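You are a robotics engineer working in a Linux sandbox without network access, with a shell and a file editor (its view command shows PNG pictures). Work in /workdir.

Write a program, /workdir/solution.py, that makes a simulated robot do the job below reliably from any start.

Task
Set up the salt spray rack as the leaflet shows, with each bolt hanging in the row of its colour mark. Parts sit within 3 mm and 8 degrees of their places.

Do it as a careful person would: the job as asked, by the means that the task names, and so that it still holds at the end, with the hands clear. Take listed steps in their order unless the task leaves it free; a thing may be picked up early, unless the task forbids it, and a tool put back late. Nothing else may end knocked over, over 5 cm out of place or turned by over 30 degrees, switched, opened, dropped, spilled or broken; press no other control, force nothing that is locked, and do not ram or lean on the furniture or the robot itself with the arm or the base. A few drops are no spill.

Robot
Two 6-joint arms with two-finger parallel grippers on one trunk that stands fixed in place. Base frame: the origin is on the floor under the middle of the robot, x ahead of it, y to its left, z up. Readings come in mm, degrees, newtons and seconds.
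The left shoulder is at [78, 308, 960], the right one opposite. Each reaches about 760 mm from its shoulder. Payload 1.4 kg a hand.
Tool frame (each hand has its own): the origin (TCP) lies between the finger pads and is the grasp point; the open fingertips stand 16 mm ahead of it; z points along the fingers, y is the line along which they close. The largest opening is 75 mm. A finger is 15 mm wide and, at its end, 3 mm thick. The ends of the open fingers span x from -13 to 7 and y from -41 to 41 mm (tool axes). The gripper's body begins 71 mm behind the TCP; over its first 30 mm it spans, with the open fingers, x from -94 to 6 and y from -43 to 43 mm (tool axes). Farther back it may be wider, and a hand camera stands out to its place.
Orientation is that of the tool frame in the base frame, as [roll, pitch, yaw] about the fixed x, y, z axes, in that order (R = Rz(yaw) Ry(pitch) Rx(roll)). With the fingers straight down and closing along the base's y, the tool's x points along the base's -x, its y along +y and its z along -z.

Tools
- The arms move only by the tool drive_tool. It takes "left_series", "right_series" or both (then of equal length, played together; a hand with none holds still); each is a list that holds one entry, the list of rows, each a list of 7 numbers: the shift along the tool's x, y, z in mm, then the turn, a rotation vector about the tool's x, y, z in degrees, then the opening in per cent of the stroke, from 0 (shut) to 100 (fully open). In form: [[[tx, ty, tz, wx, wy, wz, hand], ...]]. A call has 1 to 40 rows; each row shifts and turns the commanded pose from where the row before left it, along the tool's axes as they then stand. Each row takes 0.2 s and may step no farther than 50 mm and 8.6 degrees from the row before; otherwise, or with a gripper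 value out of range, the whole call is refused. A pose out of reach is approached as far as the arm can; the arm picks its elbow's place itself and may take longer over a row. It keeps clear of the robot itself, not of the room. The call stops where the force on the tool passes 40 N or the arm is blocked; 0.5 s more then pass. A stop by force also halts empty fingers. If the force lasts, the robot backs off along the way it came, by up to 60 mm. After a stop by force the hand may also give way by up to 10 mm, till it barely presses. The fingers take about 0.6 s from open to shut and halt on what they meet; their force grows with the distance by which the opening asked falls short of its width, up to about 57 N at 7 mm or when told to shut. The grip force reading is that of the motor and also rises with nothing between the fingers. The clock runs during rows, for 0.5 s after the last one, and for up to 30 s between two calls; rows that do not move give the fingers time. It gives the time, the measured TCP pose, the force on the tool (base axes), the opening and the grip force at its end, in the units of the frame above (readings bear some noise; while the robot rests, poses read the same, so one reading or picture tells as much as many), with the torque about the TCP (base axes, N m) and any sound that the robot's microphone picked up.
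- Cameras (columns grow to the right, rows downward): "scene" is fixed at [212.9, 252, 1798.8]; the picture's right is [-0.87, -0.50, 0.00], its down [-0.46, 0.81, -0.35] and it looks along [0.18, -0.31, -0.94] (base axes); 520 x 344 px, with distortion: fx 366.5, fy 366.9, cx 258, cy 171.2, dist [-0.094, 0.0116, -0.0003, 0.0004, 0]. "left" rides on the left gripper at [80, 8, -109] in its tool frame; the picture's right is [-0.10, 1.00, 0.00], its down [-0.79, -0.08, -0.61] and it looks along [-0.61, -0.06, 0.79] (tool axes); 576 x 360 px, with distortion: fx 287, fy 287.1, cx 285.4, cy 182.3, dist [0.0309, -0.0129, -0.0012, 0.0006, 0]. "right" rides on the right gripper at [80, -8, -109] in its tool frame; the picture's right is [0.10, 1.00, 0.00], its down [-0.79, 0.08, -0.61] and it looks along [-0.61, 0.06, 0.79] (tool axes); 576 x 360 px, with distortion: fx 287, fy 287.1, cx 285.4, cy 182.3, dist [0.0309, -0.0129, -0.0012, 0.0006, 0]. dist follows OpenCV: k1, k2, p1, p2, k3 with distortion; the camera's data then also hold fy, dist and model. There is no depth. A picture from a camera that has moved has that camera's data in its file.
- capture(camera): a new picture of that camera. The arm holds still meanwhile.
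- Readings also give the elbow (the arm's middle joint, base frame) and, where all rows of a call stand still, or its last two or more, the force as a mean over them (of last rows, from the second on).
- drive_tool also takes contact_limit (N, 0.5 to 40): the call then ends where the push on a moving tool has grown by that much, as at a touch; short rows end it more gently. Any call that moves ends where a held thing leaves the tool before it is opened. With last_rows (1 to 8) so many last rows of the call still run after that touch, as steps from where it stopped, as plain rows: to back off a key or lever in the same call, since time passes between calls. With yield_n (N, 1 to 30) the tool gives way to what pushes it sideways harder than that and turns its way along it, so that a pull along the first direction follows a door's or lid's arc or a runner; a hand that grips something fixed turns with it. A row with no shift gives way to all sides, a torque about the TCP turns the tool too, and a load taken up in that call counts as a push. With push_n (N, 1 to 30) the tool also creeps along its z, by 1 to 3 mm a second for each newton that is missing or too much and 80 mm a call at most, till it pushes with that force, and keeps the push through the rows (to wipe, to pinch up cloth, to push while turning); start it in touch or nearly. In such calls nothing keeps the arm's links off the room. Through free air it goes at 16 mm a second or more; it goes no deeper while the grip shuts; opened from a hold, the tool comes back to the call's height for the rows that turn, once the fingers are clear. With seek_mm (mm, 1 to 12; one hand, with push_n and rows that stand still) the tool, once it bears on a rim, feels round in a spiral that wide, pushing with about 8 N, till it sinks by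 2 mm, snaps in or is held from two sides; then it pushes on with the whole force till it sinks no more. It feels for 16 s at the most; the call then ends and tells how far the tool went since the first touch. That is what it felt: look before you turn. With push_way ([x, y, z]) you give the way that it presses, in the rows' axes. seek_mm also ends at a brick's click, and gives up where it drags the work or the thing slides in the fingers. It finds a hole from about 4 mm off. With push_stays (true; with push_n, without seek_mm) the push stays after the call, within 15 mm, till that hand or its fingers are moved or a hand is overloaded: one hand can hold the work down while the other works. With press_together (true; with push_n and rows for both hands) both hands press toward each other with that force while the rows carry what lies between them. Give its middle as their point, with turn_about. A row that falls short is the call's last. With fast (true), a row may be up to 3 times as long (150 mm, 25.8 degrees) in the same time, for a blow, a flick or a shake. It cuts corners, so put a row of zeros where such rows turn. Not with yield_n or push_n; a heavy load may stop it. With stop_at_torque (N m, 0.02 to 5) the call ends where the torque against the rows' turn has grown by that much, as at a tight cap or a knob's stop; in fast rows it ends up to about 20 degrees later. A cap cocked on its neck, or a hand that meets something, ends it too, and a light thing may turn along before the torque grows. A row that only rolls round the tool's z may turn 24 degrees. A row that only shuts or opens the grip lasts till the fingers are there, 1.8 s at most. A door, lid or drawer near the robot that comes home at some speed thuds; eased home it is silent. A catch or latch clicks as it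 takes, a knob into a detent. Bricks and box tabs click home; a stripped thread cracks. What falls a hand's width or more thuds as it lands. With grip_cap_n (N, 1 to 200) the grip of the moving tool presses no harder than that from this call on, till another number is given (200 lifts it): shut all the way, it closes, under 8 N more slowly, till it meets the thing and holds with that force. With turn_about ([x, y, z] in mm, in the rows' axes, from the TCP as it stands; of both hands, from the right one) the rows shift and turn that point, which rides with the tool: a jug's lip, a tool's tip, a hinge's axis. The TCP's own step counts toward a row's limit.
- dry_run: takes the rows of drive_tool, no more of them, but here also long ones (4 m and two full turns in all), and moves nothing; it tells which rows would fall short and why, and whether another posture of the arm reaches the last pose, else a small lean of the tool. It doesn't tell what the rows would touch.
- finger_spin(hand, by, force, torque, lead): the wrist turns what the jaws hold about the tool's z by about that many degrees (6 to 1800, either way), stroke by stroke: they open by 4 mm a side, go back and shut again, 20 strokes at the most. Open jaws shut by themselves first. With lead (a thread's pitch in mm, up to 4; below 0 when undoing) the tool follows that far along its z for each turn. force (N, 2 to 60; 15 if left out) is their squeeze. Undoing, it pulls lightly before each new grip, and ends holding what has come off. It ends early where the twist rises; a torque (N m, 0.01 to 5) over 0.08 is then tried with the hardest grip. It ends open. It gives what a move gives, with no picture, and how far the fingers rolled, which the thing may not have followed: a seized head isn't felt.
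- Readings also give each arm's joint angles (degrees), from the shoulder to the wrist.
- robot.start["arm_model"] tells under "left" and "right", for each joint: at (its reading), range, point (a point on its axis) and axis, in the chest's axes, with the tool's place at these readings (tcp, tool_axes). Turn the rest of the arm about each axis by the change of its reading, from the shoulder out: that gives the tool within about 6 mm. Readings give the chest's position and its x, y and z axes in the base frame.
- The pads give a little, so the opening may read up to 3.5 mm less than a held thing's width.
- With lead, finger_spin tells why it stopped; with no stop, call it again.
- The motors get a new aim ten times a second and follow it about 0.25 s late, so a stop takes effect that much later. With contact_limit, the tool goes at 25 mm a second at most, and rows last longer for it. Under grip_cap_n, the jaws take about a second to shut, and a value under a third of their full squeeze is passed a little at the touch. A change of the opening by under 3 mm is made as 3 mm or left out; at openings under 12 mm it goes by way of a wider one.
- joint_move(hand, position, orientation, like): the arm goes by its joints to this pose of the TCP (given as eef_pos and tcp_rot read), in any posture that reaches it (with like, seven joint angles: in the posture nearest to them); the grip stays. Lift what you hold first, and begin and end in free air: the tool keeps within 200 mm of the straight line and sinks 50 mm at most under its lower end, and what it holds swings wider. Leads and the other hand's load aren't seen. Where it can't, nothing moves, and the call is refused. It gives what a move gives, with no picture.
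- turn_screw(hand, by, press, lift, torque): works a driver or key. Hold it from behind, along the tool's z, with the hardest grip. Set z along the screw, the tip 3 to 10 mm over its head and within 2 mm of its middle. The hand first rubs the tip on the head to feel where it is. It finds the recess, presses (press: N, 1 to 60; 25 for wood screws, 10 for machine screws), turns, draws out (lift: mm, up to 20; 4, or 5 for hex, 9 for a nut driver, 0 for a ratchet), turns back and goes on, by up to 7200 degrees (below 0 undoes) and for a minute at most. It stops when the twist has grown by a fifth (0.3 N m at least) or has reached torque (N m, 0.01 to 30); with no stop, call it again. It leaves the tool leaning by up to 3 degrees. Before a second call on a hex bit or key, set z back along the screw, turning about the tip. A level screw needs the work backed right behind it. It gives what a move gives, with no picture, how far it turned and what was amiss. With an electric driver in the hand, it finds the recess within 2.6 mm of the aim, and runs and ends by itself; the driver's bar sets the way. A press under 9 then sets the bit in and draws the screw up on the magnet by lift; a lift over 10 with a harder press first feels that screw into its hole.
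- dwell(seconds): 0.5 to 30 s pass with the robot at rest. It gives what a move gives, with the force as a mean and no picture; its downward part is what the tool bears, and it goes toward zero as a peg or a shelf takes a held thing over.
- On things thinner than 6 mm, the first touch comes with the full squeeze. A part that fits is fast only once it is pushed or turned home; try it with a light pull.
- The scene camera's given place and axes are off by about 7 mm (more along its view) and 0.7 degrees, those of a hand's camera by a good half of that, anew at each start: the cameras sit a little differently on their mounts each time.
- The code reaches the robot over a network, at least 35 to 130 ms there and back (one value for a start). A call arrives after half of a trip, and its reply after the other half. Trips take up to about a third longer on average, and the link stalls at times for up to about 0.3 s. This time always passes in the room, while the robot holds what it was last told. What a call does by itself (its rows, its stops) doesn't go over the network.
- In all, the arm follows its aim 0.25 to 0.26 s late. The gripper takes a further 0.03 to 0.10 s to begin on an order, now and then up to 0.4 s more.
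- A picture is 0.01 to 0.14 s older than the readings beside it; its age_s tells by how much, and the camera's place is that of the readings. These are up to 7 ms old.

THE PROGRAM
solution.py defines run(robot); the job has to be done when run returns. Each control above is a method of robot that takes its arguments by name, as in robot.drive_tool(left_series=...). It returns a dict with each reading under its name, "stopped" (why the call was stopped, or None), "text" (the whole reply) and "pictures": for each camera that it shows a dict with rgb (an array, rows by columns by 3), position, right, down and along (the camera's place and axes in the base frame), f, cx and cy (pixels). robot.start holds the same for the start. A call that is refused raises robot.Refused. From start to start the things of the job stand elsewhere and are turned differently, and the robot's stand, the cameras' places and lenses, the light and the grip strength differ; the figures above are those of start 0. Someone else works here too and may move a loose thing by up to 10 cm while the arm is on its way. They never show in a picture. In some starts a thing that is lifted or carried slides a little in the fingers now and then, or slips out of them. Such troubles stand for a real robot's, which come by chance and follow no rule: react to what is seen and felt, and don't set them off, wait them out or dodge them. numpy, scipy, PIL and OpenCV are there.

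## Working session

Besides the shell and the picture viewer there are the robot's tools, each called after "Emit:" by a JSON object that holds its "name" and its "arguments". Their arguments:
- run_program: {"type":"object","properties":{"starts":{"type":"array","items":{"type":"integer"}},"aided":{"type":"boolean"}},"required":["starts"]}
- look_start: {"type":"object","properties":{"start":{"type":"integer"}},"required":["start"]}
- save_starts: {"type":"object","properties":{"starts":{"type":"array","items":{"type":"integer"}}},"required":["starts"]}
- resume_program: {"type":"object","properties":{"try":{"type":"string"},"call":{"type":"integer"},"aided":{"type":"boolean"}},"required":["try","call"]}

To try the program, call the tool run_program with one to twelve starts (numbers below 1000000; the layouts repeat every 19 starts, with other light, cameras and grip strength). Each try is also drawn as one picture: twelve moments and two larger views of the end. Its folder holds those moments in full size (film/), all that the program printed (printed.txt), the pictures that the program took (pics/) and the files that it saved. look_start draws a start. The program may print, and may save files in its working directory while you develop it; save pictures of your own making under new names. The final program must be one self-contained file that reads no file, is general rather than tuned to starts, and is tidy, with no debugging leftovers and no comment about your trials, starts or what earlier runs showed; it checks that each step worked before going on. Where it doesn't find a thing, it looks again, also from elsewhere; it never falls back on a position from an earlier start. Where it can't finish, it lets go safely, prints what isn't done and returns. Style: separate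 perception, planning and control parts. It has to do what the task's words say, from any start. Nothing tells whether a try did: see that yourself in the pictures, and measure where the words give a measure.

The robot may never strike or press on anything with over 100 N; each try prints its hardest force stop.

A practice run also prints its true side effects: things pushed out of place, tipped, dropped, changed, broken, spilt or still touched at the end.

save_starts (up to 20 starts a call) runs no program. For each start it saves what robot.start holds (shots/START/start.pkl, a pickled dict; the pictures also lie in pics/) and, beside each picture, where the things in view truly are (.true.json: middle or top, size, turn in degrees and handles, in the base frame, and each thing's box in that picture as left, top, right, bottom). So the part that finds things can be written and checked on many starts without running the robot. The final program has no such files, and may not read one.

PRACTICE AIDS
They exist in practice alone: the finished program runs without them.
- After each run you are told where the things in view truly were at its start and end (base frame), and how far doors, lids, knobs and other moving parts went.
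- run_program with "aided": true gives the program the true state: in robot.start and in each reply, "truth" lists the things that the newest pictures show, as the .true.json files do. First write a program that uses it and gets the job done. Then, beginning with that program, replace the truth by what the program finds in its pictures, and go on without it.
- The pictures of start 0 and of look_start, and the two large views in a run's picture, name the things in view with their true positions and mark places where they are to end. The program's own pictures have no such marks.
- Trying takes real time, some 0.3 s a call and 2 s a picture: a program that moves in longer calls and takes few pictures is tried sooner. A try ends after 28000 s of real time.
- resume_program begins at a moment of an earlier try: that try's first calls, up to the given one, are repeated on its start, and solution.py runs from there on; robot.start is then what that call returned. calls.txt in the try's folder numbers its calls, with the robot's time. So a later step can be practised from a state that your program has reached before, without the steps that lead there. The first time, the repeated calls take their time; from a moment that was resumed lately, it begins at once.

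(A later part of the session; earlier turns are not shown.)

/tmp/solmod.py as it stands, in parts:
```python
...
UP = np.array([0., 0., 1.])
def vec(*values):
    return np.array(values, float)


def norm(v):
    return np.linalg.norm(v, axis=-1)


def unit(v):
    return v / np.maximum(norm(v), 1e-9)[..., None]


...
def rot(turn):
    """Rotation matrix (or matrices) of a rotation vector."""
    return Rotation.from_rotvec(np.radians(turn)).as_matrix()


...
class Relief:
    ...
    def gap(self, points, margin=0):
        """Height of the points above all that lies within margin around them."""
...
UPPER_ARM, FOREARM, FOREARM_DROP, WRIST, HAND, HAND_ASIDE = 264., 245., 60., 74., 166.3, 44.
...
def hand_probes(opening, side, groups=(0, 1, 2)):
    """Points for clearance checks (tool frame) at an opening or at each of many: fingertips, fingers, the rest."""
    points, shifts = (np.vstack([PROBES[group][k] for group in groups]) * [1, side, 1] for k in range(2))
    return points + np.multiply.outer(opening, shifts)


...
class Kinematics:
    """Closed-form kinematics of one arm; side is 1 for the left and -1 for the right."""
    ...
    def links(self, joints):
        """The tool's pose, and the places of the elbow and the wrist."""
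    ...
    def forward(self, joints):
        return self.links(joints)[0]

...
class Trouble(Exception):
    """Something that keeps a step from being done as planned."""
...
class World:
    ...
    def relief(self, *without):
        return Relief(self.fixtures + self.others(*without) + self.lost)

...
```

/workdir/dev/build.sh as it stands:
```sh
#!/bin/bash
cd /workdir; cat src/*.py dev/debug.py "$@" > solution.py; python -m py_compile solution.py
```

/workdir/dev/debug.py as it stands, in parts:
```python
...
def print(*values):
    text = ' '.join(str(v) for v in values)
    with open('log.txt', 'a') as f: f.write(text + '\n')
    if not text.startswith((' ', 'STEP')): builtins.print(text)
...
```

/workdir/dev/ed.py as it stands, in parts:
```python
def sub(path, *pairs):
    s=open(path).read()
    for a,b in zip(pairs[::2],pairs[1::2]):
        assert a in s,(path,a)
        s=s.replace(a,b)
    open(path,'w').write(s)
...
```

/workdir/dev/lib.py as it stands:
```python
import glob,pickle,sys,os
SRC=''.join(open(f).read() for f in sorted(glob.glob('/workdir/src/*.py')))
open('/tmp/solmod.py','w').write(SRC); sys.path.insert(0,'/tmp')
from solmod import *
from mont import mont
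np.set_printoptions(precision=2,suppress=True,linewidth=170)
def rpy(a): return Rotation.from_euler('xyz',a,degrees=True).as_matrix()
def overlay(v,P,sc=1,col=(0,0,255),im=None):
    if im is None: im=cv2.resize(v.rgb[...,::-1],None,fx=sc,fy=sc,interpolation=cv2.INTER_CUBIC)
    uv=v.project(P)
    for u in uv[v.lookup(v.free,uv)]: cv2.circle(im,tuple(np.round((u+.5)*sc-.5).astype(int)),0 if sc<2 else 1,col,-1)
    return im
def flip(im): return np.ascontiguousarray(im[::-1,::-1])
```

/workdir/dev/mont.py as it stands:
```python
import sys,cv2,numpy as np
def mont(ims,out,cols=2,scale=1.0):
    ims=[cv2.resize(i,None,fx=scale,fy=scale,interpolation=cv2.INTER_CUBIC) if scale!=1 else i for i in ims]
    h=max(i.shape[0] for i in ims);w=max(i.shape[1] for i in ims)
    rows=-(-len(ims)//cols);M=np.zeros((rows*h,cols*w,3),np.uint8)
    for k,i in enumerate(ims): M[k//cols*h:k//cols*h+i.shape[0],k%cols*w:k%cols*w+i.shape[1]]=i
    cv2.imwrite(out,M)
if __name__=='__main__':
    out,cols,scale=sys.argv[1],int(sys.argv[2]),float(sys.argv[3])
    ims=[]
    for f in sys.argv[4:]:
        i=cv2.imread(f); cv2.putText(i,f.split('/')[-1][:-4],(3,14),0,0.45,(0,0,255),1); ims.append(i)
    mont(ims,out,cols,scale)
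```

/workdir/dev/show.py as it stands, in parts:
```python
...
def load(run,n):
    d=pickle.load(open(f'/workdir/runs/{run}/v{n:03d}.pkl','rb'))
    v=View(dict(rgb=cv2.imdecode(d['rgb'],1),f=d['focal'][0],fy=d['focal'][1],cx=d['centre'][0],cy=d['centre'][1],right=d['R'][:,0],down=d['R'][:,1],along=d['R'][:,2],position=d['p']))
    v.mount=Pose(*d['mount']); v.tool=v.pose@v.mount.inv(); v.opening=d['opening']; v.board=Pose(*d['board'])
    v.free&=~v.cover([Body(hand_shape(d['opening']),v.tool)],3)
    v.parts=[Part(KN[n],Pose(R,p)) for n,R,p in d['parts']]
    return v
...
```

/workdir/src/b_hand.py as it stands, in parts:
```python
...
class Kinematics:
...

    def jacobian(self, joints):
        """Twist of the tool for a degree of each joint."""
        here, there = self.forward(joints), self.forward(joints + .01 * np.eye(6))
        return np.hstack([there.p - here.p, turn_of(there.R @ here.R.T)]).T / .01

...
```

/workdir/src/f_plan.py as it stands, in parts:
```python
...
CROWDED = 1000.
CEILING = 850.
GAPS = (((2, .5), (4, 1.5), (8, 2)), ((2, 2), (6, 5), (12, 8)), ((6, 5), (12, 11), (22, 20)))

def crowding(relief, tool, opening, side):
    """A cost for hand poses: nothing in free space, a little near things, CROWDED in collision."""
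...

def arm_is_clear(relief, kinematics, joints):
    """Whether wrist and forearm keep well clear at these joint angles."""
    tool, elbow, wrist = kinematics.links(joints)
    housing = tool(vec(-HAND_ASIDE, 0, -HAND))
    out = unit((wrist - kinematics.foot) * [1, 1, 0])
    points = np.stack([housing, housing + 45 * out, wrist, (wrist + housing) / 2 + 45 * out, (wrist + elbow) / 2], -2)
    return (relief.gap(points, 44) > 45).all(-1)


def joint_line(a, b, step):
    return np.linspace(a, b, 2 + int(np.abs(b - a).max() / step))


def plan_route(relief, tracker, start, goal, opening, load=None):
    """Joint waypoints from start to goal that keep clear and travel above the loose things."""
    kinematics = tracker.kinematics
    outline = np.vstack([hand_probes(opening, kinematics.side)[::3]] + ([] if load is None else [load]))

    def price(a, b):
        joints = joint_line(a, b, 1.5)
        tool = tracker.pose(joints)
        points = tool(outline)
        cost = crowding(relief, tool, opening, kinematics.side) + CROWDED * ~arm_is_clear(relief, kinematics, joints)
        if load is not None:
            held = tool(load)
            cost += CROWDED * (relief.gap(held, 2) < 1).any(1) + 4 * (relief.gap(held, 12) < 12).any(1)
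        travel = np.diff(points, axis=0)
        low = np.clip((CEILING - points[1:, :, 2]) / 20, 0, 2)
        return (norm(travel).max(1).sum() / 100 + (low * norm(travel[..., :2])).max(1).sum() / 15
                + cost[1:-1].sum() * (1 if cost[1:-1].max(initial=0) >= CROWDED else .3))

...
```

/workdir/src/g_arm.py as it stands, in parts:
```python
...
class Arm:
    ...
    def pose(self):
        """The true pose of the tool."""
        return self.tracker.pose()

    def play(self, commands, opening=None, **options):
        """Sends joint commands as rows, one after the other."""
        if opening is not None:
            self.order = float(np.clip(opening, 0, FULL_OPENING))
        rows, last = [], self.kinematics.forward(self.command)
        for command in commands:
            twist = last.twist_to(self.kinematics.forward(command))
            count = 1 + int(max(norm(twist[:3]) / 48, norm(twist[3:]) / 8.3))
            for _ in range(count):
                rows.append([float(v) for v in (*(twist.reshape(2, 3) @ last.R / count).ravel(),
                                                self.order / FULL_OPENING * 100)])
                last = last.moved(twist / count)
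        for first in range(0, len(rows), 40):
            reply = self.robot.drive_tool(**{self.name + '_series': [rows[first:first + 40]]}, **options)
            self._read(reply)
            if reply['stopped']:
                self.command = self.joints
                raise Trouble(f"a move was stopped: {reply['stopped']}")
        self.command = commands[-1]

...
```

```bash
cd /workdir/dev && cat > z2.py <<'E'
from lib import *
import glob,pickle
np.set_printoptions(precision=0,suppress=True,linewidth=170)
def seg(P,a,b):
    d=b-a; t=np.clip(((P-a[...,None,:])*d[...,None,:]).sum(-1)/(d*d).sum(-1)[...,None],0,1)
    return norm(P-a[...,None,:]-t[...,None]*d[...,None,:])
def selfgap(k,q,op):
    tool,elbow,wrist=k.links(q)
    P=tool(hand_probes(op,k.side,[2]))
    out=unit((wrist-k.foot)*[1,1,0])
    sh=k.foot+20*out
    f=k.foot+0*sh
    return seg(P,f-100*UP,f).min(-1), seg(P,sh,elbow).min(-1)
rows=[]
for f in sorted(glob.glob('../runs/01[2-7]*/traces.pkl')):
    T=pickle.load(open(f,'rb')); lastbad=-9
    for i,(name,path,joints,driven,free,op,order) in enumerate(T):
        k=Kinematics(1 if name=='left' else -1)
        a,b=k.forward(path[-1]),k.forward(joints)
        miss=norm(a.p-b.p)
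        g1,g2=selfgap(k,path,op); e1,e2=selfgap(k,joints[None],op)
        g=min(g1.min(),g2.min())
        if g<82: print(f.split('/')[2],i,name[0],'miss',round(miss),'path min base/upper',round(g1.min()),round(g2.min()),'end',e1.round(),e2.round(),joints,'free' if free else '')
E
python3 z2.py | cut -c1-200
```

```text
012_start3 12 r miss 4 path min base/upper 68 49 end [86.] [67.] [-25. -17. 139.  39.  86. -14.] free
012_start7 5 l miss 2 path min base/upper 70 52 end [132.] [117.] [ -3. -19. 144.  29.  69. -34.] free
012_start7 7 r miss 1 path min base/upper 75 36 end [75.] [35.] [ -3. -13. 135.  64.  89.   3.] free
012_start7 8 r miss 1 path min base/upper 85 44 end [206.] [152.] [ 14.  15. 102.  60.  91.  21.] free
012_start7 35 l miss 2 path min base/upper 84 67 end [84.] [66.] [-18. -10. 143.  31.  88.  -1.] free
012_start7 36 l miss 2 path min base/upper 85 69 end [86.] [75.] [-18.  -7. 144.  26.  88.  -1.] free
012_start7 37 l miss 1 path min base/upper 87 78 end [92.] [92.] [-18.  -2. 146.  20.  88.  -1.] 
012_start7 38 l miss 1 path min base/upper 92 78 end [93.] [79.] [-18.  -7. 143.  27.  88.  -1.] free
012_start7 39 l miss 2 path min base/upper 94 76 end [327.] [242.] [42. 41. 77. 46. 87. -1.] free
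012_start7 73 l miss 2 path min base/upper 92 74 end [91.] [73.] [ 39. -21. 143.  30.  96.  19.] free
012_start7 74 l miss 2 path min base/upper 88 69 end [154.] [138.] [  4. -10. 138.  31.  73. -36.] free
013_start11 11 r miss 3 path min base/upper 88 70 end [90.] [72.] [-29. -17. 138.  39.  85. -14.] free
013_start11 12 r miss 3 path min base/upper 90 71 end [182.] [164.] [  6.  -2. 123.  44. 104.  43.] free
013_start11 49 l miss 4 path min base/upper 97 80 end [100.] [83.] [ 28. -20. 142.  37. 106.  32.] free
013_start3 36 r miss 5 path min base/upper 106 80 end [166.] [146.] [ 43.  -8. 137.  48. 123.  76.] free
013_start7 5 l miss 2 path min base/upper 70 52 end [132.] [117.] [ -3. -20. 144.  29.  70. -34.] free
013_start7 7 r miss 2 path min base/upper 75 36 end [76.] [36.] [ -3. -13. 134.  64.  89.   3.] free
013_start7 8 r miss 1 path min base/upper 86 45 end [207.] [152.] [ 14.  15. 102.  60.  91.  21.] free
013_start7 34 l miss 1 path min base/upper 83 66 end [83.] [66.] [-18. -10. 143.  31.  88.  -0.] free
013_start7 35 l miss 3 path min base/upper 84 69 end [86.] [75.] [-17.  -6. 144.  26.  89.  -1.] free
013_start7 36 l miss 0 path min base/upper 88 78 end [93.] [92.] [-17.  -1. 146.  20.  89.  -0.] 
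013_start7 37 l miss 1 path min base/upper 93 79 end [93.] [79.] [-17.  -6. 142.  28.  89.  -0.] free
013_start7 38 l miss 3 path min base/upper 95 77 end [326.] [242.] [42. 41. 77. 46. 87. -1.] free
013_start7 222 r miss 1 path min base/upper 64 43 end [64.] [43.] [ -3.   4. 140.  45.  91.  -3.] free
013_start7 223 r miss 1 path min base/upper 61 42 end [61.] [42.] [ -3.   7. 142.  41.  91.  -3.] free
013_start7 224 r miss 2 path min base/upper 57 43 end [56.] [47.] [ -3.  10. 145.  34.  91.  -3.] 
013_start7 225 r miss 6 path min base/upper 56 38 end [57.] [42.] [ -3.   8. 144.  37.  91.  -3.] free
013_start7 226 r miss 7 path min base/upper 56 38 end [57.] [42.] [ -3.   8. 144.  37.  91.  -3.] free
013_start7 227 r miss 7 path min base/upper 56 38 end [57.] [42.] [ -3.   8. 144.  37.  91.  -3.] free
013_start7 228 r miss 7 path min base/upper 56 38 end [57.] [42.] [ -3.   8. 144.  37.  91.  -3.] free
013_start7 229 r miss 4 path min base/upper 60 41 end [345.] [236.] [24. 34. 77. 72. 80. 68.] free
014_start101 8 r miss 2 path min base/upper 78 61 end [80.] [65.] [ -3. -23. 139.  55.  96.  31.] free
014_start101 9 r miss 3 path min base/upper 93 77 end [200.] [182.] [  9.  -6. 124.  43. 117.  53.] free
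014_start101 186 r miss 1 path min base/upper 105 78 end [334.] [247.] [-51.  46.  89.  51. 104. -50.] free
014_start105 11 r miss 2 path min base/upper 89 70 end [102.] [83.] [-13. -14. 136.  39.  85. -14.] free
014_start105 31 r miss 2 path min base/upper 79 60 end [79.] [68.] [-19. -23. 150.  22.  91.   1.] free
014_start105 32 r miss 3 path min base/upper 79 66 end [188.] [168.] [-39.  -5. 130.  54.  69. -86.] free
014_start105 52 l miss 2 path min base/upper 139 73 end [139.] [74.] [  2. -10. 118.  75.  93.  -9.] free
014_start105 53 l miss 1 path min base/upper 144 79 end [256.] [194.] [ 9. 24. 91. 53. 95. 10.] free
014_start105 56 l miss 1 path min base/upper 99 75 end [133.] [113.] [-44. -23. 140.  53.  71. -64.] free
014_start105 65 r miss 39 path min base/upper 52 34 end [65.] [45.] [  2. -26. 142.  39.  92.   0.] free
014_start105 66 r miss 4 path min base/upper 67 48 end [210.] [188.] [ 25.   1. 117.  64.  90.  69.] free
014_start108 13 r miss 3 path min base/upper 75 55 end [90.] [71.] [-19. -16. 138.  40.  86. -14.] free
014_start98 38 r miss 1 path min base/upper 88 66 end [215.] [192.] [-23.   7. 119.  57.  96.  59.] free
014_start98 44 r miss 1 path min base/upper 60 41 end [100.] [87.] [-19. -19. 145.  38. 111.  40.] free
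014_start99 11 r miss 2 path min base/upper 86 67 end [84.] [66.] [-27. -18. 139.  40.  85. -13.] free
014_start99 12 r miss 3 path min base/upper 85 66 end [183.] [164.] [  8.  -2. 123.  44. 104.  43.] free
015_start100 13 r miss 2 path min base/upper 73 54 end [72.] [53.] [ 10. -15. 138.  46.  88.  -9.] free
015_start100 14 r miss 5 path min base/upper 85 67 end [201.] [181.] [-29.  -8. 132.  40.  63. -58.] free
015_start103 11 r miss 1 path min base/upper 108 69 end [108.] [69.] [-26. -19. 126.  62.  88.  -9.] free
015_start103 12 r miss 3 path min base/upper 101 68 end [152.] [135.] [  4. -10. 130.  45. 105.  44.] free
015_start103 93 r miss 2 path min base/upper 73 54 end [72.] [55.] [-12.  -8. 144.  34.  93.  14.] free
015_start103 94 r miss 2 path min base/upper 73 59 end [74.] [66.] [-13.  -4. 146.  28.  93.  15.] free
015_start103 95 r miss 2 path min base/upper 75 68 end [78.] [82.] [-13.   1. 147.  22.  94.  15.] 
015_start103 96 r miss 1 path min base/upper 78 71 end [78.] [71.] [-13.  -3. 145.  27.  94.  15.] free
015_start103 97 r miss 4 path min base/upper 81 65 end [320.] [191.] [ 46.  39.  65.  66.  90. -12.] free
015_start103 117 r miss 1 path min base/upper 74 56 end [74.] [55.] [  7.  -3. 140.  42.  91.  19.] free
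015_start103 118 r miss 1 path min base/upper 74 56 end [75.] [58.] [  7.   0. 142.  38.  91.  18.] free
015_start103 119 r miss 1 path min base/upper 75 58 end [74.] [66.] [  6.   5. 144.  31.  91.  18.] 
015_start103 120 r miss 2 path min base/upper 74 58 end [74.] [59.] [  6.   1. 143.  35.  91.  18.] free
015_start103 121 r miss 2 path min base/upper 77 58 end [333.] [182.] [36. 41. 62. 76. 90. 38.] free
015_start103 155 r miss 3 path min base/upper 101 82 end [101.] [82.] [-41.  -3. 136.  36.  89.  -8.] free
015_start110 5 l miss 1 path min base/upper 93 73 end [112.] [95.] [  1. -23. 143.  29.  76. -23.] free
015_start110 11 r miss 1 path min base/upper 95 67 end [96.] [68.] [  2. -16. 129.  54.  92.   8.] free
015_start110 12 r miss 2 path min base/upper 100 72 end [247.] [217.] [ 13.   6. 110.  61.  99.  71.] free
015_start110 43 l miss 2 path min base/upper 81 62 end [81.] [61.] [ -3.  -9. 141.  35.  90.  -3.] free
015_start110 44 l miss 1 path min base/upper 82 63 end [84.] [69.] [ -4.  -6. 143.  30.  90.  -4.] free
015_start110 45 l miss 2 path min base/upper 84 71 end [88.] [82.] [ -3.  -1. 145.  24.  91.  -3.] 
015_start110 46 l miss 1 path min base/upper 88 71 end [89.] [72.] [ -3.  -5. 141.  31.  91.  -3.] free
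015_start110 47 l miss 3 path min base/upper 90 71 end [274.] [222.] [33. 31. 92. 43. 91.  3.] free
015_start110 52 l miss 2 path min base/upper 85 65 end [87.] [67.] [ 11.  -7. 140.  35.  90.  -4.] free
015_start110 53 l miss 1 path min base/upper 87 68 end [87.] [72.] [ 10.  -5. 142.  30.  90.  -4.] free
015_start110 54 l miss 2 path min base/upper 88 73 end [90.] [85.] [ 11.  -1. 144.  23.  90.  -4.] 
015_start110 55 l miss 1 path min base/upper 89 73 end [88.] [72.] [ 11.  -6. 142.  31.  90.  -4.] free
015_start110 56 l miss 4 path min base/upper 90 71 end [318.] [232.] [57. 40. 77. 49. 89. -3.] free
015_start110 259 r miss 7 path min base/upper 96 55 end [244.] [217.] [-49.  21. 136.  12. 105. -91.] free
015_start110 285 r miss 1 path min base/upper 63 43 end [63.] [43.] [ -4.   1. 141.  43.  91.  -3.] free
015_start110 286 r miss 0 path min base/upper 61 43 end [62.] [45.] [ -5.   4. 143.  38.  91.  -2.] free
015_start110 287 r miss 1 path min base/upper 59 45 end [59.] [54.] [ -4.   8. 145.  31.  91.  -2.] 
015_start110 288 r miss 3 path min base/upper 58 42 end [57.] [43.] [ -5.   4. 145.  36.  91.  -3.] free
015_start110 289 r miss 3 path min base/upper 60 41 end [282.] [148.] [27. 37. 71. 77. 90.  1.] free
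015_start113 12 r miss 2 path min base/upper 85 68 end [85.] [68.] [  8. -26. 136.  53.  99.  28.] free
015_start113 13 r miss 2 path min base/upper 96 79 end [273.] [238.] [ -5.  14. 108.  55.  99.  68.] free
015_start113 22 r miss 1 path min base/upper 93 73 end [93.] [73.] [-31. -34. 142.  64.  71. -73.] free
015_start113 23 r miss 1 path min base/upper 87 53 end [102.] [62.] [  1.   2. 129.  59.  88.  11.] free
015_start113 24 r miss 3 path min base/upper 95 63 end [122.] [108.] [ 42. -20. 141.  42. 103.  45.] free
015_start113 117 r miss 4 path min base/upper 76 60 end [73.] [57.] [ 19.  -8. 144.  38.  91.  22.] free
015_start113 118 r miss 2 path min base/upper 74 59 end [74.] [62.] [ 19.  -4. 145.  33.  91.  21.] free
015_start113 119 r miss 3 path min base/upper 74 63 end [75.] [74.] [ 19.   1. 148.  26.  91.  21.] 
015_start113 120 r miss 1 path min base/upper 74 64 end [75.] [65.] [ 19.  -3. 146.  31.  91.  20.] free
015_start113 121 r miss 6 path min base/upper 78 62 end [389.] [238.] [ 48.  37.  69.  69.  84. -70.] free
015_start113 140 r miss 1 path min base/upper 77 58 end [76.] [58.] [-10.  -5. 142.  37.  88.  -9.] free
015_start113 141 r miss 2 path min base/upper 76 59 end [77.] [64.] [-11.  -2. 143.  32.  88.  -9.] free
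015_start113 142 r miss 2 path min base/upper 77 65 end [77.] [74.] [-10.   2. 146.  26.  88.  -8.] 
015_start113 143 r miss 1 path min base/upper 77 65 end [77.] [64.] [-10.  -2. 143.  32.  88.  -8.] free
015_start113 144 r miss 3 path min base/upper 80 62 end [320.] [208.] [37. 33. 74. 66. 90. 39.] free
015_start97 14 r miss 4 path min base/upper 79 48 end [180.] [160.] [-51. -12. 134.  44.  61. -63.] free
015_start97 17 r miss 3 path min base/upper 86 54 end [87.] [55.] [  3.  -1. 133.  56.  88.  13.] free
015_start97 18 r miss 2 path min base/upper 94 62 end [159.] [140.] [ 31.  -8. 127.  63.  88.  55.] free
015_start97 182 r miss 3 path min base/upper 65 47 end [64.] [49.] [ -7.  -8. 145.  35.  94.  17.] free
015_start97 183 r miss 2 path min base/upper 66 52 end [70.] [60.] [ -7.  -4. 145.  31.  94.  15.] free
015_start97 184 r miss 1 path min base/upper 70 61 end [72.] [73.] [ -8.   1. 147.  25.  94.  15.] 
015_start97 185 r miss 1 path min base/upper 72 62 end [73.] [63.] [ -8.  -2. 144.  31.  94.  15.] free
015_start97 186 r miss 5 path min base/upper 77 60 end [270.] [190.] [32. 26. 85. 62. 93. 27.] free
015_start97 210 r miss 3 path min base/upper 75 56 end [75.] [56.] [-23.  -5. 142.  35.  92.   7.] free
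015_start97 211 r miss 2 path min base/upper 76 59 end [80.] [67.] [-24.  -1. 143.  31.  92.   4.] free
015_start97 212 r miss 1 path min base/upper 81 70 end [84.] [81.] [-24.   4. 144.  25.  92.   4.] 
015_start97 213 r miss 1 path min base/upper 84 72 end [84.] [72.] [-24.   1. 142.  30.  92.   4.] free
015_start97 214 r miss 6 path min base/upper 87 70 end [305.] [184.] [23. 38. 68. 67. 93. 18.] free
016_start102 4 l miss 1 path min base/upper 89 69 end [143.] [126.] [ 39. -14. 130.  50. 103.  43.] free
016_start102 11 r miss 1 path min base/upper 96 54 end [96.] [54.] [-11.  -7. 129.  63.  90.   3.] free
016_start102 12 r miss 1 path min base/upper 103 59 end [182.] [126.] [ -6.  10. 113.  69.  83.  32.] free
016_start102 44 l miss 2 path min base/upper 81 64 end [79.] [62.] [-18. -11. 143.  31.  88.  -1.] free
016_start102 45 l miss 2 path min base/upper 82 67 end [86.] [75.] [-18.  -7. 144.  26.  88.  -0.] free
016_start102 46 l miss 2 path min base/upper 87 78 end [91.] [91.] [-17.  -2. 146.  19.  88.  -0.] 
016_start102 47 l miss 1 path min base/upper 91 77 end [91.] [77.] [-17.  -6. 143.  28.  89.  -0.] free
016_start102 48 l miss 2 path min base/upper 93 75 end [328.] [239.] [42. 42. 75. 47. 87. -0.] free
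016_start102 53 l miss 2 path min base/upper 84 65 end [84.] [64.] [ -4.  -7. 140.  35.  88.  -2.] free
016_start102 54 l miss 3 path min base/upper 85 66 end [86.] [71.] [ -4.  -3. 142.  31.  88.  -2.] free
016_start102 55 l miss 0 path min base/upper 87 73 end [91.] [84.] [ -4.   1. 143.  25.  88.  -2.] 
016_start102 56 l miss 1 path min base/upper 91 73 end [91.] [73.] [ -4.  -4. 140.  33.  88.  -2.] free
016_start102 57 l miss 2 path min base/upper 93 73 end [252.] [208.] [25. 28. 98. 44. 87. -3.] free
016_start102 62 l miss 2 path min base/upper 87 68 end [87.] [68.] [ 10.  -6. 139.  36.  88.  -3.] free
016_start102 63 l miss 2 path min base/upper 88 69 end [89.] [72.] [ 10.  -3. 141.  31.  88.  -3.] free
016_start102 64 l miss 1 path min base/upper 90 75 end [93.] [85.] [ 10.   1. 143.  25.  88.  -3.] 
016_start102 65 l miss 1 path min base/upper 93 75 end [93.] [75.] [ 10.  -3. 139.  32.  88.  -3.] free
016_start102 66 l miss 1 path min base/upper 95 75 end [275.] [218.] [50. 33. 90. 46. 89.  8.] free
016_start102 71 l miss 2 path min base/upper 100 81 end [101.] [81.] [ 22.  -3. 136.  36.  89.  10.] free
016_start102 72 l miss 0 path min base/upper 101 82 end [103.] [86.] [ 22.   0. 137.  32.  89.   9.] free
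016_start102 117 r miss 1 path min base/upper 80 55 end [79.] [60.] [ -7. -30. 136.  57.  85. -20.] free
016_start102 118 r miss 1 path min base/upper 85 69 end [110.] [91.] [-59. -26. 140.  63.  84. -72.] free
016_start102 127 r miss 2 path min base/upper 65 47 end [66.] [48.] [-10. -32. 148.  30.  88.  -3.] free
016_start102 128 r miss 2 path min base/upper 68 49 end [236.] [213.] [  4.   4. 121.  49. 110.  73.] free
016_start102 140 r miss 1 path min base/upper 132 68 end [133.] [68.] [ -7.  -4. 119.  74.  90.   3.] free
016_start102 141 r miss 1 path min base/upper 134 69 end [226.] [189.] [-41.   6. 106.  75.  76.  59.] free
016_start102 161 l miss 1 path min base/upper 107 68 end [110.] [68.] [ -7. -15. 125.  66.  88. -11.] free
016_start102 162 l miss 2 path min base/upper 112 65 end [179.] [146.] [ 20.  -0. 116.  74.  78.  45.] free
016_start102 170 r miss 2 path min base/upper 125 65 end [124.] [64.] [ 10. -13. 121.  73.  90.   8.] free
016_start102 171 r miss 1 path min base/upper 115 64 end [138.] [118.] [ 25. -22. 135.  60. 108.  73.] free
016_start102 277 l miss 1 path min base/upper 100 81 end [101.] [82.] [-60. -31. 140.  67.  82. -78.] free
016_start102 286 r miss 2 path min base/upper 113 72 end [148.] [75.] [-10.  -6. 115.  77.  90.   0.] free
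016_start102 287 r miss 0 path min base/upper 159 82 end [316.] [168.] [ -8.  34.  68.  82.  93. -32.] free
016_start102 305 l miss 1 path min base/upper 118 54 end [125.] [54.] [-10. -13. 124.  80.  91.  -8.] free
016_start102 306 l miss 1 path min base/upper 127 55 end [217.] [152.] [-21.  15. 104.  69.  83.  37.] free
016_start102 317 r miss 1 path min base/upper 111 69 end [146.] [74.] [ 21.  -1. 116.  75.  88.   8.] free
016_start102 318 r miss 1 path min base/upper 152 80 end [301.] [214.] [27. 20. 86. 79. 77. 63.] free
016_start102 336 l miss 1 path min base/upper 61 39 end [62.] [40.] [ -0. -28. 138.  57.  92.  18.] free
016_start102 337 l miss 153 path min base/upper 60 33 end [62.] [39.] [ -0. -28. 138.  57.  92.  18.] free
016_start102 338 l miss 7 path min base/upper 66 38 end [232.] [190.] [-33.  -4. 101.  80.  90. -66.] free
016_start102 362 l miss 2 path min base/upper 68 43 end [68.] [44.] [ -3. -23. 137.  55.  86. -10.] free
016_start102 363 l miss 1 path min base/upper 71 44 end [220.] [188.] [-12.   6. 109.  72.  77.  58.] free
016_start102 365 l miss 1 path min base/upper 110 64 end [134.] [116.] [-92. -25. 129.  73.  63. -86.] free
016_start102 370 r miss 1 path min base/upper 149 79 end [149.] [78.] [-18.   6. 115.  75.  91.  -0.] free
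016_start102 371 r miss 2 path min base/upper 152 79 end [244.] [197.] [ 13.   9. 102.  77.  73.  61.] free
016_start102 375 r miss 2 path min base/upper 85 48 end [135.] [116.] [-38. -21. 131.  67.  84. -71.] free
016_start109 22 r miss 1 path min base/upper 94 79 end [94.] [79.] [  5. -15. 144.  25.  87.  -2.] free
016_start109 23 r miss 2 path min base/upper 93 77 end [179.] [159.] [-19.  -4. 132.  51.  69. -72.] free
016_start110 5 l miss 1 path min base/upper 93 73 end [113.] [95.] [  1. -23. 143.  29.  76. -23.] free
016_start110 9 r miss 1 path min base/upper 95 67 end [95.] [67.] [  2. -16. 130.  54.  92.   8.] free
016_start110 10 r miss 2 path min base/upper 96 67 end [153.] [128.] [ 10.  -5. 122.  77.  76.  47.] free
016_start110 43 l miss 4 path min base/upper 82 62 end [80.] [60.] [ -3.  -9. 141.  35.  90.  -3.] free
016_start110 44 l miss 2 path min base/upper 81 62 end [83.] [68.] [ -4.  -6. 143.  29.  90.  -3.] free
016_start110 45 l miss 1 path min base/upper 84 71 end [87.] [82.] [ -4.  -1. 145.  23.  90.  -3.] 
016_start110 46 l miss 2 path min base/upper 88 71 end [89.] [73.] [ -4.  -6. 141.  31.  90.  -3.] free
016_start110 47 l miss 2 path min base/upper 91 72 end [273.] [223.] [33. 31. 93. 43. 91.  3.] free
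016_start110 52 l miss 2 path min base/upper 84 65 end [85.] [65.] [ 11.  -8. 140.  35.  90.  -3.] free
016_start110 53 l miss 2 path min base/upper 85 67 end [86.] [71.] [ 11.  -5. 143.  29.  90.  -4.] free
016_start110 54 l miss 1 path min base/upper 87 74 end [91.] [85.] [ 10.  -1. 144.  23.  90.  -4.] 
016_start110 55 l miss 1 path min base/upper 90 73 end [90.] [74.] [ 11.  -5. 141.  31.  90.  -4.] free
016_start110 56 l miss 5 path min base/upper 92 73 end [316.] [232.] [57. 40. 78. 49. 89. -3.] free
016_start110 61 l miss 3 path min base/upper 101 81 end [101.] [82.] [ 24.  -5. 137.  35.  89.  -6.] free
016_start110 154 r miss 6 path min base/upper 99 57 end [244.] [217.] [-48.  21. 137.  12. 105. -90.] free
016_start110 174 r miss 80 path min base/upper 63 25 end [67.] [37.] [ 51. -25. 137.  65.  92. -11.] free
016_start110 175 r miss 100 path min base/upper 62 28 end [68.] [39.] [ 48. -24. 137.  63.  92. -12.] free
016_start110 176 r miss 99 path min base/upper 63 31 end [67.] [37.] [ 48. -23. 137.  63.  92. -10.] free
016_start110 177 r miss 94 path min base/upper 64 31 end [67.] [36.] [ 47. -22. 137.  62.  91.  -9.] free
016_start110 178 r miss 104 path min base/upper 63 32 end [68.] [37.] [ 47. -22. 137.  62.  90.  -9.] free
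016_start110 179 r miss 121 path min base/upper 61 32 end [68.] [38.] [ 47. -22. 137.  62.  90. -10.] 
016_start110 180 r miss 177 path min base/upper 61 33 end [98.] [80.] [ 41. -30. 131.  75.  87. -44.] 
016_start110 181 r miss 142 path min base/upper 66 40 end [70.] [41.] [ 50. -25. 136.  64.  89. -12.] 
016_start110 182 r miss 173 path min base/upper 62 32 end [97.] [73.] [ 48. -30. 135.  71.  88. -29.] 
016_start110 183 r miss 150 path min base/upper 63 35 end [65.] [43.] [ 52. -25. 139.  62.  89. -16.] 
016_start110 184 r miss 175 path min base/upper 58 30 end [86.] [68.] [ 49. -30. 139.  67.  89. -31.] 
016_start110 185 r miss 76 path min base/upper 88 71 end [133.] [108.] [  28.  -29.  122.   87.   88. -100.] free
016_start110 186 r miss 1 path min base/upper 91 72 end [93.] [73.] [-18. -28. 141.  72.  57. -94.] free
016_start110 187 r miss 4 path min base/upper 101 81 end [191.] [173.] [ 42.  -4. 126.  51.  80. -50.] free
016_start110 200 r miss 2 path min base/upper 64 44 end [65.] [45.] [ -5.   2. 140.  43.  91.  -3.] free
016_start110 201 r miss 2 path min base/upper 62 44 end [61.] [44.] [ -4.   4. 143.  38.  90.  -2.] free
016_start110 202 r miss 2 path min base/upper 60 45 end [60.] [54.] [ -5.   8. 145.  32.  91.  -2.] 
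016_start110 203 r miss 1 path min base/upper 58 42 end [59.] [43.] [ -5.   4. 144.  37.  91.  -2.] free
016_start110 204 r miss 3 path min base/upper 62 42 end [285.] [146.] [27. 37. 70. 78. 89.  1.] free
016_start113 12 r miss 2 path min base/upper 105 67 end [106.] [67.] [-18. -20. 127.  62.  88.  -9.] free
016_start113 13 r miss 2 path min base/upper 103 66 end [160.] [143.] [  9.  -8. 128.  45. 105.  44.] free
016_start113 102 r miss 5 path min base/upper 74 58 end [76.] [61.] [ 19.  -7. 144.  35.  90.  22.] free
016_start113 103 r miss 2 path min base/upper 76 62 end [77.] [66.] [ 19.  -4. 145.  32.  91.  22.] free
016_start113 104 r miss 2 path min base/upper 76 67 end [78.] [76.] [ 19.   0. 147.  26.  90.  22.] 
016_start113 105 r miss 1 path min base/upper 77 67 end [78.] [68.] [ 19.  -3. 145.  31.  90.  22.] free
016_start113 106 r miss 3 path min base/upper 81 66 end [396.] [233.] [ 48.  40.  63.  74.  84. -69.] free
016_start113 125 r miss 2 path min base/upper 76 58 end [75.] [56.] [-10.  -6. 142.  37.  88.  -9.] free
016_start113 126 r miss 1 path min base/upper 75 57 end [75.] [62.] [-11.  -2. 144.  32.  89.  -8.] free
016_start113 127 r miss 2 path min base/upper 76 64 end [77.] [75.] [-10.   2. 146.  25.  88.  -8.] 
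016_start113 128 r miss 3 path min base/upper 76 64 end [73.] [63.] [-10.  -2. 145.  30.  88.  -8.] free
016_start113 129 r miss 3 path min base/upper 77 60 end [318.] [207.] [37. 34. 74. 66. 90. 39.] free
016_start97 14 r miss 3 path min base/upper 79 48 end [180.] [160.] [-51. -12. 134.  44.  62. -63.] free
016_start97 126 r miss 4 path min base/upper 63 45 end [65.] [50.] [ -7.  -8. 145.  34.  94.  16.] free
016_start97 127 r miss 1 path min base/upper 67 52 end [69.] [57.] [ -8.  -3. 145.  32.  94.  15.] free
016_start97 128 r miss 1 path min base/upper 70 59 end [72.] [73.] [ -8.   2. 147.  25.  94.  15.] 
016_start97 129 r miss 2 path min base/upper 72 62 end [71.] [62.] [ -7.  -2. 145.  30.  94.  15.] free
016_start97 130 r miss 5 path min base/upper 74 58 end [271.] [190.] [32. 27. 85. 62. 93. 28.] free
016_start97 138 r miss 2 path min base/upper 74 55 end [75.] [58.] [-24.  -5. 142.  34.  92.   6.] free
016_start97 139 r miss 1 path min base/upper 77 61 end [80.] [67.] [-24.  -1. 143.  31.  92.   4.] free
016_start97 140 r miss 1 path min base/upper 81 69 end [85.] [82.] [-24.   4. 144.  25.  92.   4.] 
016_start97 141 r miss 1 path min base/upper 85 73 end [85.] [73.] [-24.   1. 142.  30.  92.   3.] free
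016_start97 142 r miss 4 path min base/upper 88 71 end [304.] [185.] [23. 37. 69. 67. 93. 18.] free
016_start99 14 r miss 1 path min base/upper 70 42 end [175.] [155.] [-47. -13. 135.  45.  61. -64.] free
017_start102 4 l miss 1 path min base/upper 94 75 end [145.] [130.] [  3. -16. 142.  26.  70. -34.] free
017_start102 10 r miss 2 path min base/upper 103 76 end [190.] [132.] [ -7.  12. 110.  69.  83.  33.] free
017_start102 25 l miss 3 path min base/upper 96 82 end [95.] [81.] [ 27.  -9. 143.  26.  89.  -1.] free
017_start102 26 l miss 2 path min base/upper 94 74 end [134.] [82.] [  6.  10. 121.  66.  85.  17.] free
017_start102 30 l miss 2 path min base/upper 74 54 end [173.] [153.] [ 30. -10. 131.  56. 106.  76.] free
017_start102 31 l miss 1 path min base/upper 72 53 end [73.] [56.] [ -4. -12. 144.  32.  88.  -2.] free
017_start102 32 l miss 1 path min base/upper 72 54 end [104.] [76.] [-13.  -2. 132.  55.  90. -19.] free
017_start102 36 l miss 1 path min base/upper 89 60 end [191.] [173.] [ -37.   -1.  131.   55.   56. -100.] free
017_start102 37 l miss 2 path min base/upper 94 75 end [93.] [74.] [-18.  -4. 138.  36.  88.  -1.] free
017_start102 38 l miss 0 path min base/upper 87 67 end [110.] [85.] [  1. -10. 132.  60.  91. -25.] free
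017_start102 41 l miss 1 path min base/upper 93 68 end [167.] [147.] [-24. -11. 134.  52.  79. -68.] free
017_start102 43 l miss 1 path min base/upper 101 81 end [102.] [82.] [ 10.   1. 133.  41.  89.  -3.] free
017_start102 44 l miss 17 path min base/upper 43 24 end [65.] [45.] [ 13. -18. 142.  39.  89.   0.] free
017_start102 45 l miss 5 path min base/upper 66 46 end [182.] [163.] [ 10.   2. 128.  51.  87.  53.] free
017_start102 46 l miss 2 path min base/upper 94 68 end [163.] [143.] [  1.  -8. 134.  52.  84. -61.] free
017_start102 51 l miss 1 path min base/upper 128 68 end [138.] [68.] [ -4. -17. 117.  78.  89.   6.] free
017_start102 52 l miss 2 path min base/upper 141 70 end [256.] [202.] [-13.   9.  98.  76.  84.  59.] free
017_start102 55 l miss 2 path min base/upper 144 75 end [239.] [193.] [-33.  -0.  98.  82.  90. -68.] free
017_start102 59 r miss 2 path min base/upper 72 51 end [73.] [51.] [ -7. -30. 137.  56.  86. -16.] free
017_start102 60 r miss 3 path min base/upper 81 62 end [271.] [252.] [-29.  11. 119.  27.  65. -46.] free
017_start102 62 r miss 1 path min base/upper 87 48 end [159.] [127.] [ 21.  -3. 124.  68.  80.  41.] free
017_start102 75 r miss 1 path min base/upper 71 54 end [70.] [53.] [ 30. -27. 139.  45.  86. -10.] free
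017_start102 76 r miss 2 path min base/upper 79 61 end [239.] [192.] [-33.  -1.  99.  82.  90. -68.] free
017_start102 138 r miss 2 path min base/upper 64 43 end [63.] [42.] [ -4.   4. 140.  46.  91.  -1.] free
017_start102 139 r miss 10 path min base/upper 61 42 end [61.] [41.] [ -4.   5. 141.  44.  91.  -1.] free
017_start102 140 r miss 32 path min base/upper 57 41 end [61.] [41.] [ -4.   5. 141.  44.  91.  -1.] 
017_start102 141 r miss 50 path min base/upper 54 40 end [64.] [42.] [ -4.   3. 139.  48.  91.  -1.] 
017_start102 142 r miss 66 path min base/upper 51 38 end [69.] [42.] [ -4.   1. 138.  51.  91.  -1.] 
017_start102 143 r miss 79 path min base/upper 47 36 end [71.] [42.] [ -4.  -0. 137.  53.  91.  -1.] 
017_start102 144 r miss 90 path min base/upper 45 33 end [75.] [42.] [ -4.  -1. 136.  55.  91.  -1.] 
017_start102 145 r miss 98 path min base/upper 42 32 end [76.] [42.] [ -4.  -2. 136.  56.  91.  -1.] 
017_start102 146 r miss 98 path min base/upper 80 44 end [183.] [78.] [ -3.  -4. 106.  87.  91.  -1.] free
017_start102 147 r miss 4 path min base/upper 123 70 end [124.] [94.] [-21.  -5. 128.  73.  80.  34.] free
017_start102 148 r miss 2 path min base/upper 97 77 end [97.] [77.] [ 21. -31. 141.  69. 105.  90.] free
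017_start102 149 r miss 57 path min base/upper 66 22 end [68.] [30.] [  1. -32. 137.  70.  94.  18.] free
017_start102 150 r miss 7 path min base/upper 68 26 end [175.] [154.] [ -3.  -1. 122.  67. 101. -52.] free
017_start102 152 r miss 42 path min base/upper 33 15 end [58.] [41.] [-11. -14. 142.  50.  85. -15.] free
017_start102 153 r miss 42 path min base/upper 33 15 end [58.] [41.] [-12. -14. 142.  50.  85. -15.] free
017_start102 154 r miss 42 path min base/upper 33 15 end [58.] [41.] [-11. -14. 142.  50.  85. -15.] free
017_start102 155 r miss 57 path min base/upper 34 20 end [58.] [41.] [-11. -14. 142.  50.  85. -15.] free
017_start102 156 r miss 79 path min base/upper 33 22 end [58.] [41.] [-11. -14. 142.  50.  85. -15.] 
017_start102 157 r miss 96 path min base/upper 30 20 end [62.] [41.] [-11. -17. 141.  54.  85. -15.] 
017_start102 158 r miss 114 path min base/upper 28 15 end [65.] [43.] [-11. -19. 139.  58.  85. -15.] 
017_start102 159 r miss 125 path min base/upper 27 11 end [66.] [42.] [-10. -20. 138.  60.  84. -14.] 
017_start102 160 r miss 134 path min base/upper 28 9 end [68.] [41.] [ -9. -20. 137.  61.  85. -13.] 
017_start102 161 r miss 253 path min base/upper 28 9 end [173.] [105.] [-20. -18. 110.  87.  80. -30.] 
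017_start102 166 r miss 1 path min base/upper 79 59 end [80.] [60.] [-22. -26. 141.  67.  89.  38.] free
017_start102 167 r miss 1 path min base/upper 85 65 end [136.] [117.] [ 22. -18. 134.  65.  85.  74.] free
017_start102 168 r miss 1 path min base/upper 99 61 end [98.] [68.] [ -4.  17. 131.  52.  90.  -1.] free
017_start102 169 r miss 1 path min base/upper 92 68 end [92.] [67.] [ -4.  19. 133.  49.  91.  -1.] free
017_start102 170 r miss 1 path min base/upper 84 66 end [84.] [66.] [ -4.  22. 136.  43.  91.  -1.] 
017_start102 171 r miss 2 path min base/upper 82 54 end [91.] [54.] [ -4.  11. 132.  57.  91.  -1.] free
017_start102 172 r miss 3 path min base/upper 97 56 end [343.] [236.] [ 48.  34.  80.  71. 110. -71.] free
```

```bash
cd /workdir/dev && cat > z2.py <<'E'
from lib import *
import glob,pickle
np.set_printoptions(precision=0,suppress=True,linewidth=170)
C=rot([0,-37.6,0])@vec(0,0,-12.5)+vec(80,8,-109); print(C)
def room(k,q,c):
    tool,elbow,wrist=k.links(q)
    P=tool(c*[1,k.side,1])
    sh=k.foot+20*unit((wrist-k.foot)*[1,1,0]); d=unit(elbow-sh)
    t=np.clip(((P-sh)*d).sum(-1),0,UPPER_ARM)
    return norm(P-sh-t[...,None]*d), norm((P-k.foot)[...,:2]), t
bad={'014_start105':[65],'016_start102':[337],'016_start110':[174,175,179],'017_start102':[44,139,140,143,149,152,157],'013_start7':[225]}
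for c in (C,vec(80,8,-109),vec(100,8,-130)):
  good=[]
  for f in sorted(glob.glob('../runs/01[2-7]*/traces.pkl')):
    T=pickle.load(open(f,'rb')); n=f.split('/')[2]
    for i,(name,path,joints,driven,free,op,order) in enumerate(T):
        k=Kinematics(1 if name=='left' else -1)
        if i in bad.get(n,[]): print(n,i,np.array(room(k,joints,c)),end=' | ')
        elif norm(k.forward(path[-1]).p-k.forward(joints).p)<3.5: good.append(room(k,joints,c)[0])
  print('\ngood',np.sort(good)[:16])
E
python3 z2.py; cat w3.py
```

```text
[  88.    8. -119.]
013_start7 225 [64. 78.  0.] | 014_start105 65 [65. 82.  0.] | 016_start102 337 [61. 58. 36.] | 016_start110 174 [58. 50. 61.] | 016_start110 175 [60. 55. 57.] | 016_start110 179 [60. 56. 53.] | 017_start102 44 [65. 84.  0.] | 017_start102 139 [62. 81.  1.] | 017_start102 140 [61. 81.  1.] | 017_start102 143 [62. 82. 30.] | 017_start102 149 [50. 33. 74.] | 017_start102 152 [62. 75. 13.] | 017_start102 157 [62. 71. 24.] | 
good [53. 54. 61. 63. 64. 64. 64. 64. 64. 65. 66. 66. 66. 67. 68. 72.]
013_start7 225 [74. 84.  0.] | 014_start105 65 [75. 94.  0.] | 016_start102 337 [63. 65. 25.] | 016_start110 174 [60. 56. 49.] | 016_start110 175 [62. 60. 45.] | 016_start110 179 [63. 63. 41.] | 017_start102 44 [74. 94.  0.] | 017_start102 139 [69. 87.  0.] | 017_start102 140 [69. 87.  0.] | 017_start102 143 [68. 87. 19.] | 017_start102 149 [50. 35. 62.] | 017_start102 152 [65. 81.  2.] | 017_start102 157 [64. 76. 13.] | 
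good [57. 58. 63. 69. 71. 71. 72. 73. 74. 74. 74. 75. 76. 76. 77. 78.]
013_start7 225 [50. 68.  0.] | 014_start105 65 [52. 67.  0.] | 016_start102 337 [57. 51. 50.] | 016_start110 174 [54. 44. 76.] | 016_start110 175 [56. 48. 72.] | 016_start110 179 [54. 47. 67.] | 017_start102 44 [52. 69.  0.] | 017_start102 139 [50. 71. 13.] | 017_start102 140 [50. 71. 13.] | 017_start102 143 [52. 72. 43.] | 017_start102 149 [49. 34. 89.] | 017_start102 152 [58. 67. 26.] | 017_start102 157 [58. 64. 37.] | 
good [45. 45. 50. 50. 50. 51. 52. 53. 53. 53. 53. 54. 55. 57. 57. 57.]
from w1 import *
import json,time,io,contextlib
trs=[HandTracker(Kinematics(s)) for s in (1,-1)]
d0=D['012_start0']; CL=Pose(*d0['board']).inv()(d0['cloth'])
def layout(s,flip=1):
    T={}
    for c in ('scene','right','left'):
        for t in json.load(open(f'/workdir/shots/{s}/pics/000_{c}.true.json'))['things']: T[(t['name'],tuple(t['centre']))]=t
    b=[t['centre'] for t in T.values() if t['name'].endswith('base')] or [[t['centre'][0]-50,t['centre'][1]-275] for t in T.values() if t['name'].endswith('deck')]
    w=World(Pose(None,(*b[0][:2],0))); w.leaflet=Body(leaflet_shape(),Pose(None,(b[0][0]+203,-60 if s==16 else -80,0))); w.cloth=Body(Shape().solid(w.board(CL)),Pose())
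    for t in T.values():
        k=KN.get(t['name'].split()[-1])
        if k in (NUT,BOLT,TUBE,FUNNEL):
            R=attitude(t['yaw']+90*flip,t['tilt'],30) if t['tilt'] else attitude(t['yaw']+30)
            if t['tilt'] and k is TUBE and s==14: R=attitude(-10,t['tilt'])
            if 0<t['tilt']<60 and k is NUT: R=attitude(180 if t['centre'][0]<b[0][0] else 0,t['tilt'],30)
            w.parts.append(Part(k,Pose(R,vec(*t['centre'])-R@vec(0,0,k.length/2)),t['name'].split()[0] if k is BOLT else None))
    return w
class FakeWorker:
    def __init__(s,t): s.tracker=t
def job_of(w):
    j=Job.__new__(Job); j.world=w; j.workers=[FakeWorker(t) for t in trs]; j.steps=leaflet_steps(dict(zinc=45,yellow=0,black=-45)); j.rng=np.random.default_rng(0); return j
def advance(j,step,limit=6):
    w=j.world; log=[]
    while step.part(w) is None and len(log)<limit:
        placed=[o.part(w) for o in j.steps]; loose=[p for p in w.parts if p not in placed]
        buf=io.StringIO()
        try:
            with contextlib.redirect_stdout(buf): hop=j.plan(step,[p for p in loose if step.suits(p)],loose)
        except Trouble: log.append('FAIL '+str([(p.middle.round(),p.pose.axis) for p in loose if step.suits(p)])); break
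        if not hasattr(hop,'take'): log.append('NUDGE'); hop.part.pose=hop.part.pose.shifted(hop.shift); continue
        tool=hop.part.pose@hop.take
        log.append(f"{'' if step.suits(hop.part) else 'N:'}{hop.cost:.0f}{'L' if hop.tracker is trs[0] else ''}/w{hop.width:.0f}/t{angle(tool.axis,-UP):.0f}"+(f"/s{norm(turn_of(hop.hold.R@hop.take.R.T)):.0f}" if norm(turn_of(hop.hold.R@hop.take.R.T))>1 else '')+('' if hop.opening>hop.width+12.9 else '/narrow')+('' if hop.site.carrier is not FLOOR else f'>fl{angle(hop.site.pose.axis,UP):.0f}')+('>hole' if hop.site.carrier is w.block else ''))
        hop.part.pose=hop.site.lands or hop.site.pose
    return log
if __name__=='__main__':
  for s in map(int,sys.argv[1:]):
    for flip in (1,-1):
        w=layout(s,flip)
        if flip<0 and all(angle(p.pose.axis,UP)<60 for p in w.parts): continue
        j=job_of(w); out=[]; t=time.time()
        for step in j.steps:
            log=advance(j,step)
            if log and (len(log)>1 or log[0][0] in 'FN' or float(log[0].split('/')[0].rstrip('L'))>20): out.append(step.kind.name+':'+' '.join(log))
            if log and log[-1].startswith('FAIL'): break
        print('L',s,flip,f'{time.time()-t:.0f}s',' | '.join(out),flush=True)
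```

```bash
cd /workdir/dev && cat ed.py && python3 - <<'E'
from ed import *
sub('../src/b_hand.py', '''    def jacobian(self, joints):''', '''    def headroom(self, joints):
        """How far the hand's camera is from the axis of the upper arm."""
        tool, elbow, wrist = self.links(joints)
        shoulder = self.foot + 20 * unit((wrist - self.foot) * [1, 1, 0])
        camera, along = tool(vec(88, 8 * self.side, -119)) - shoulder, unit(elbow - shoulder)
        return norm(camera - along * np.clip((camera * along).sum(-1, keepdims=True), 0, UPPER_ARM))

    def jacobian(self, joints):''')
sub('../src/f_plan.py', '''def arm_is_clear(relief, kinematics, joints):
    """Whether wrist and forearm keep well clear at these joint angles."""''', '''def arm_is_clear(relief, kinematics, joints, headroom=HEADROOM):
    """Whether wrist and forearm keep well clear at these joint angles, and the camera of the upper arm."""''',
 '''    return (relief.gap(points, 44) > 45).all(-1)''', '''    return (relief.gap(points, 44) > 45).all(-1) & (kinematics.headroom(joints) > headroom)''',
 '''CEILING = 850.
''', '''CEILING, HEADROOM = 850., 75.
''',
 '''    def price(a, b):
        joints = joint_line(a, b, 1.5)
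        tool = tracker.pose(joints)
        points = tool(outline)
        cost = crowding(relief, tool, opening, kinematics.side) + CROWDED * ~arm_is_clear(relief, kinematics, joints)
''', '''    headroom = min(HEADROOM, kinematics.headroom(start), kinematics.headroom(goal)) - 4

    def price(a, b):
        joints = joint_line(a, b, 1.5)
        tool = tracker.pose(joints)
        points = tool(outline)
        cost = crowding(relief, tool, opening, kinematics.side)
        cost += CROWDED * ~arm_is_clear(relief, kinematics, joints, headroom)
''', '''[load]))

    headroom''', '''[load]))
    headroom''')
sub('../src/g_arm.py', '''            if reply['stopped']:
                self.command = self.joints
                raise Trouble(f"a move was stopped: {reply['stopped']}")''', '''            if reply['stopped'] or 'out of reach' in reply['text']:
                self.command = self.joints
                raise Trouble(f"a move was stopped: {reply['stopped'] or 'it was out of reach'}")''')
E
cd /workdir && bash dev/build.sh && cd dev && (timeout 560 python3 w3.py 7 15 2 8 > /tmp/w3a.txt & timeout 560 python3 w3.py 0 3 5 6 10 13 > /tmp/w3b.txt; wait; cat /tmp/w3a.txt /tmp/w3b.txt | cut -c1-420)
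```

```text
def sub(path, *pairs):
    s=open(path).read()
    for a,b in zip(pairs[::2],pairs[1::2]):
        assert a in s,(path,a)
        s=s.replace(a,b)
    open(path,'w').write(s)
def cut(path,start,end,new):
    s=open(path).read(); a=s.index(start); b=s.index(end,a) if end else len(s)
    open(path,'w').write(s[:a]+new+s[b:])
L 7 1 27s bolt:24/w27/t29
L 7 -1 32s bolt:64/w16/t22>fl85 11/w28/t50
L 15 1 30s bolt:27/w27/t38 | bolt:39/w27/t30/s9
L 15 -1 32s bolt:32/w24/t28/s9 | bolt:53/w16/t14>fl85 11/w28/t40
L 2 1 28s 
L 8 1 28s nut:28/w24/t10/narrow
L 0 1 20s nut:23/w24/t35
L 0 -1 25s nut:23/w24/t35 | tube:35/w32/t0>fl90 5/w32/t40
L 3 1 42s nut:39/w28/t30/s12 | nut:47/w28/t20>fl25 1/w24/t0 | bolt:27/w28/t30 | bolt:23/w27/t33
L 3 -1 45s nut:47/w28/t20>fl25 1/w24/t0 | nut:47/w14/t20>fl45 1/w24/t0 | bolt:21/w27/t25
L 5 1 29s 
L 6 1 17s 
L 6 -1 17s tube:36/w32/t15>fl90 6/w32/t40
L 10 1 25s nut:43/w28/t30
L 10 -1 26s nut:43/w28/t30
L 13 1 20s 
```

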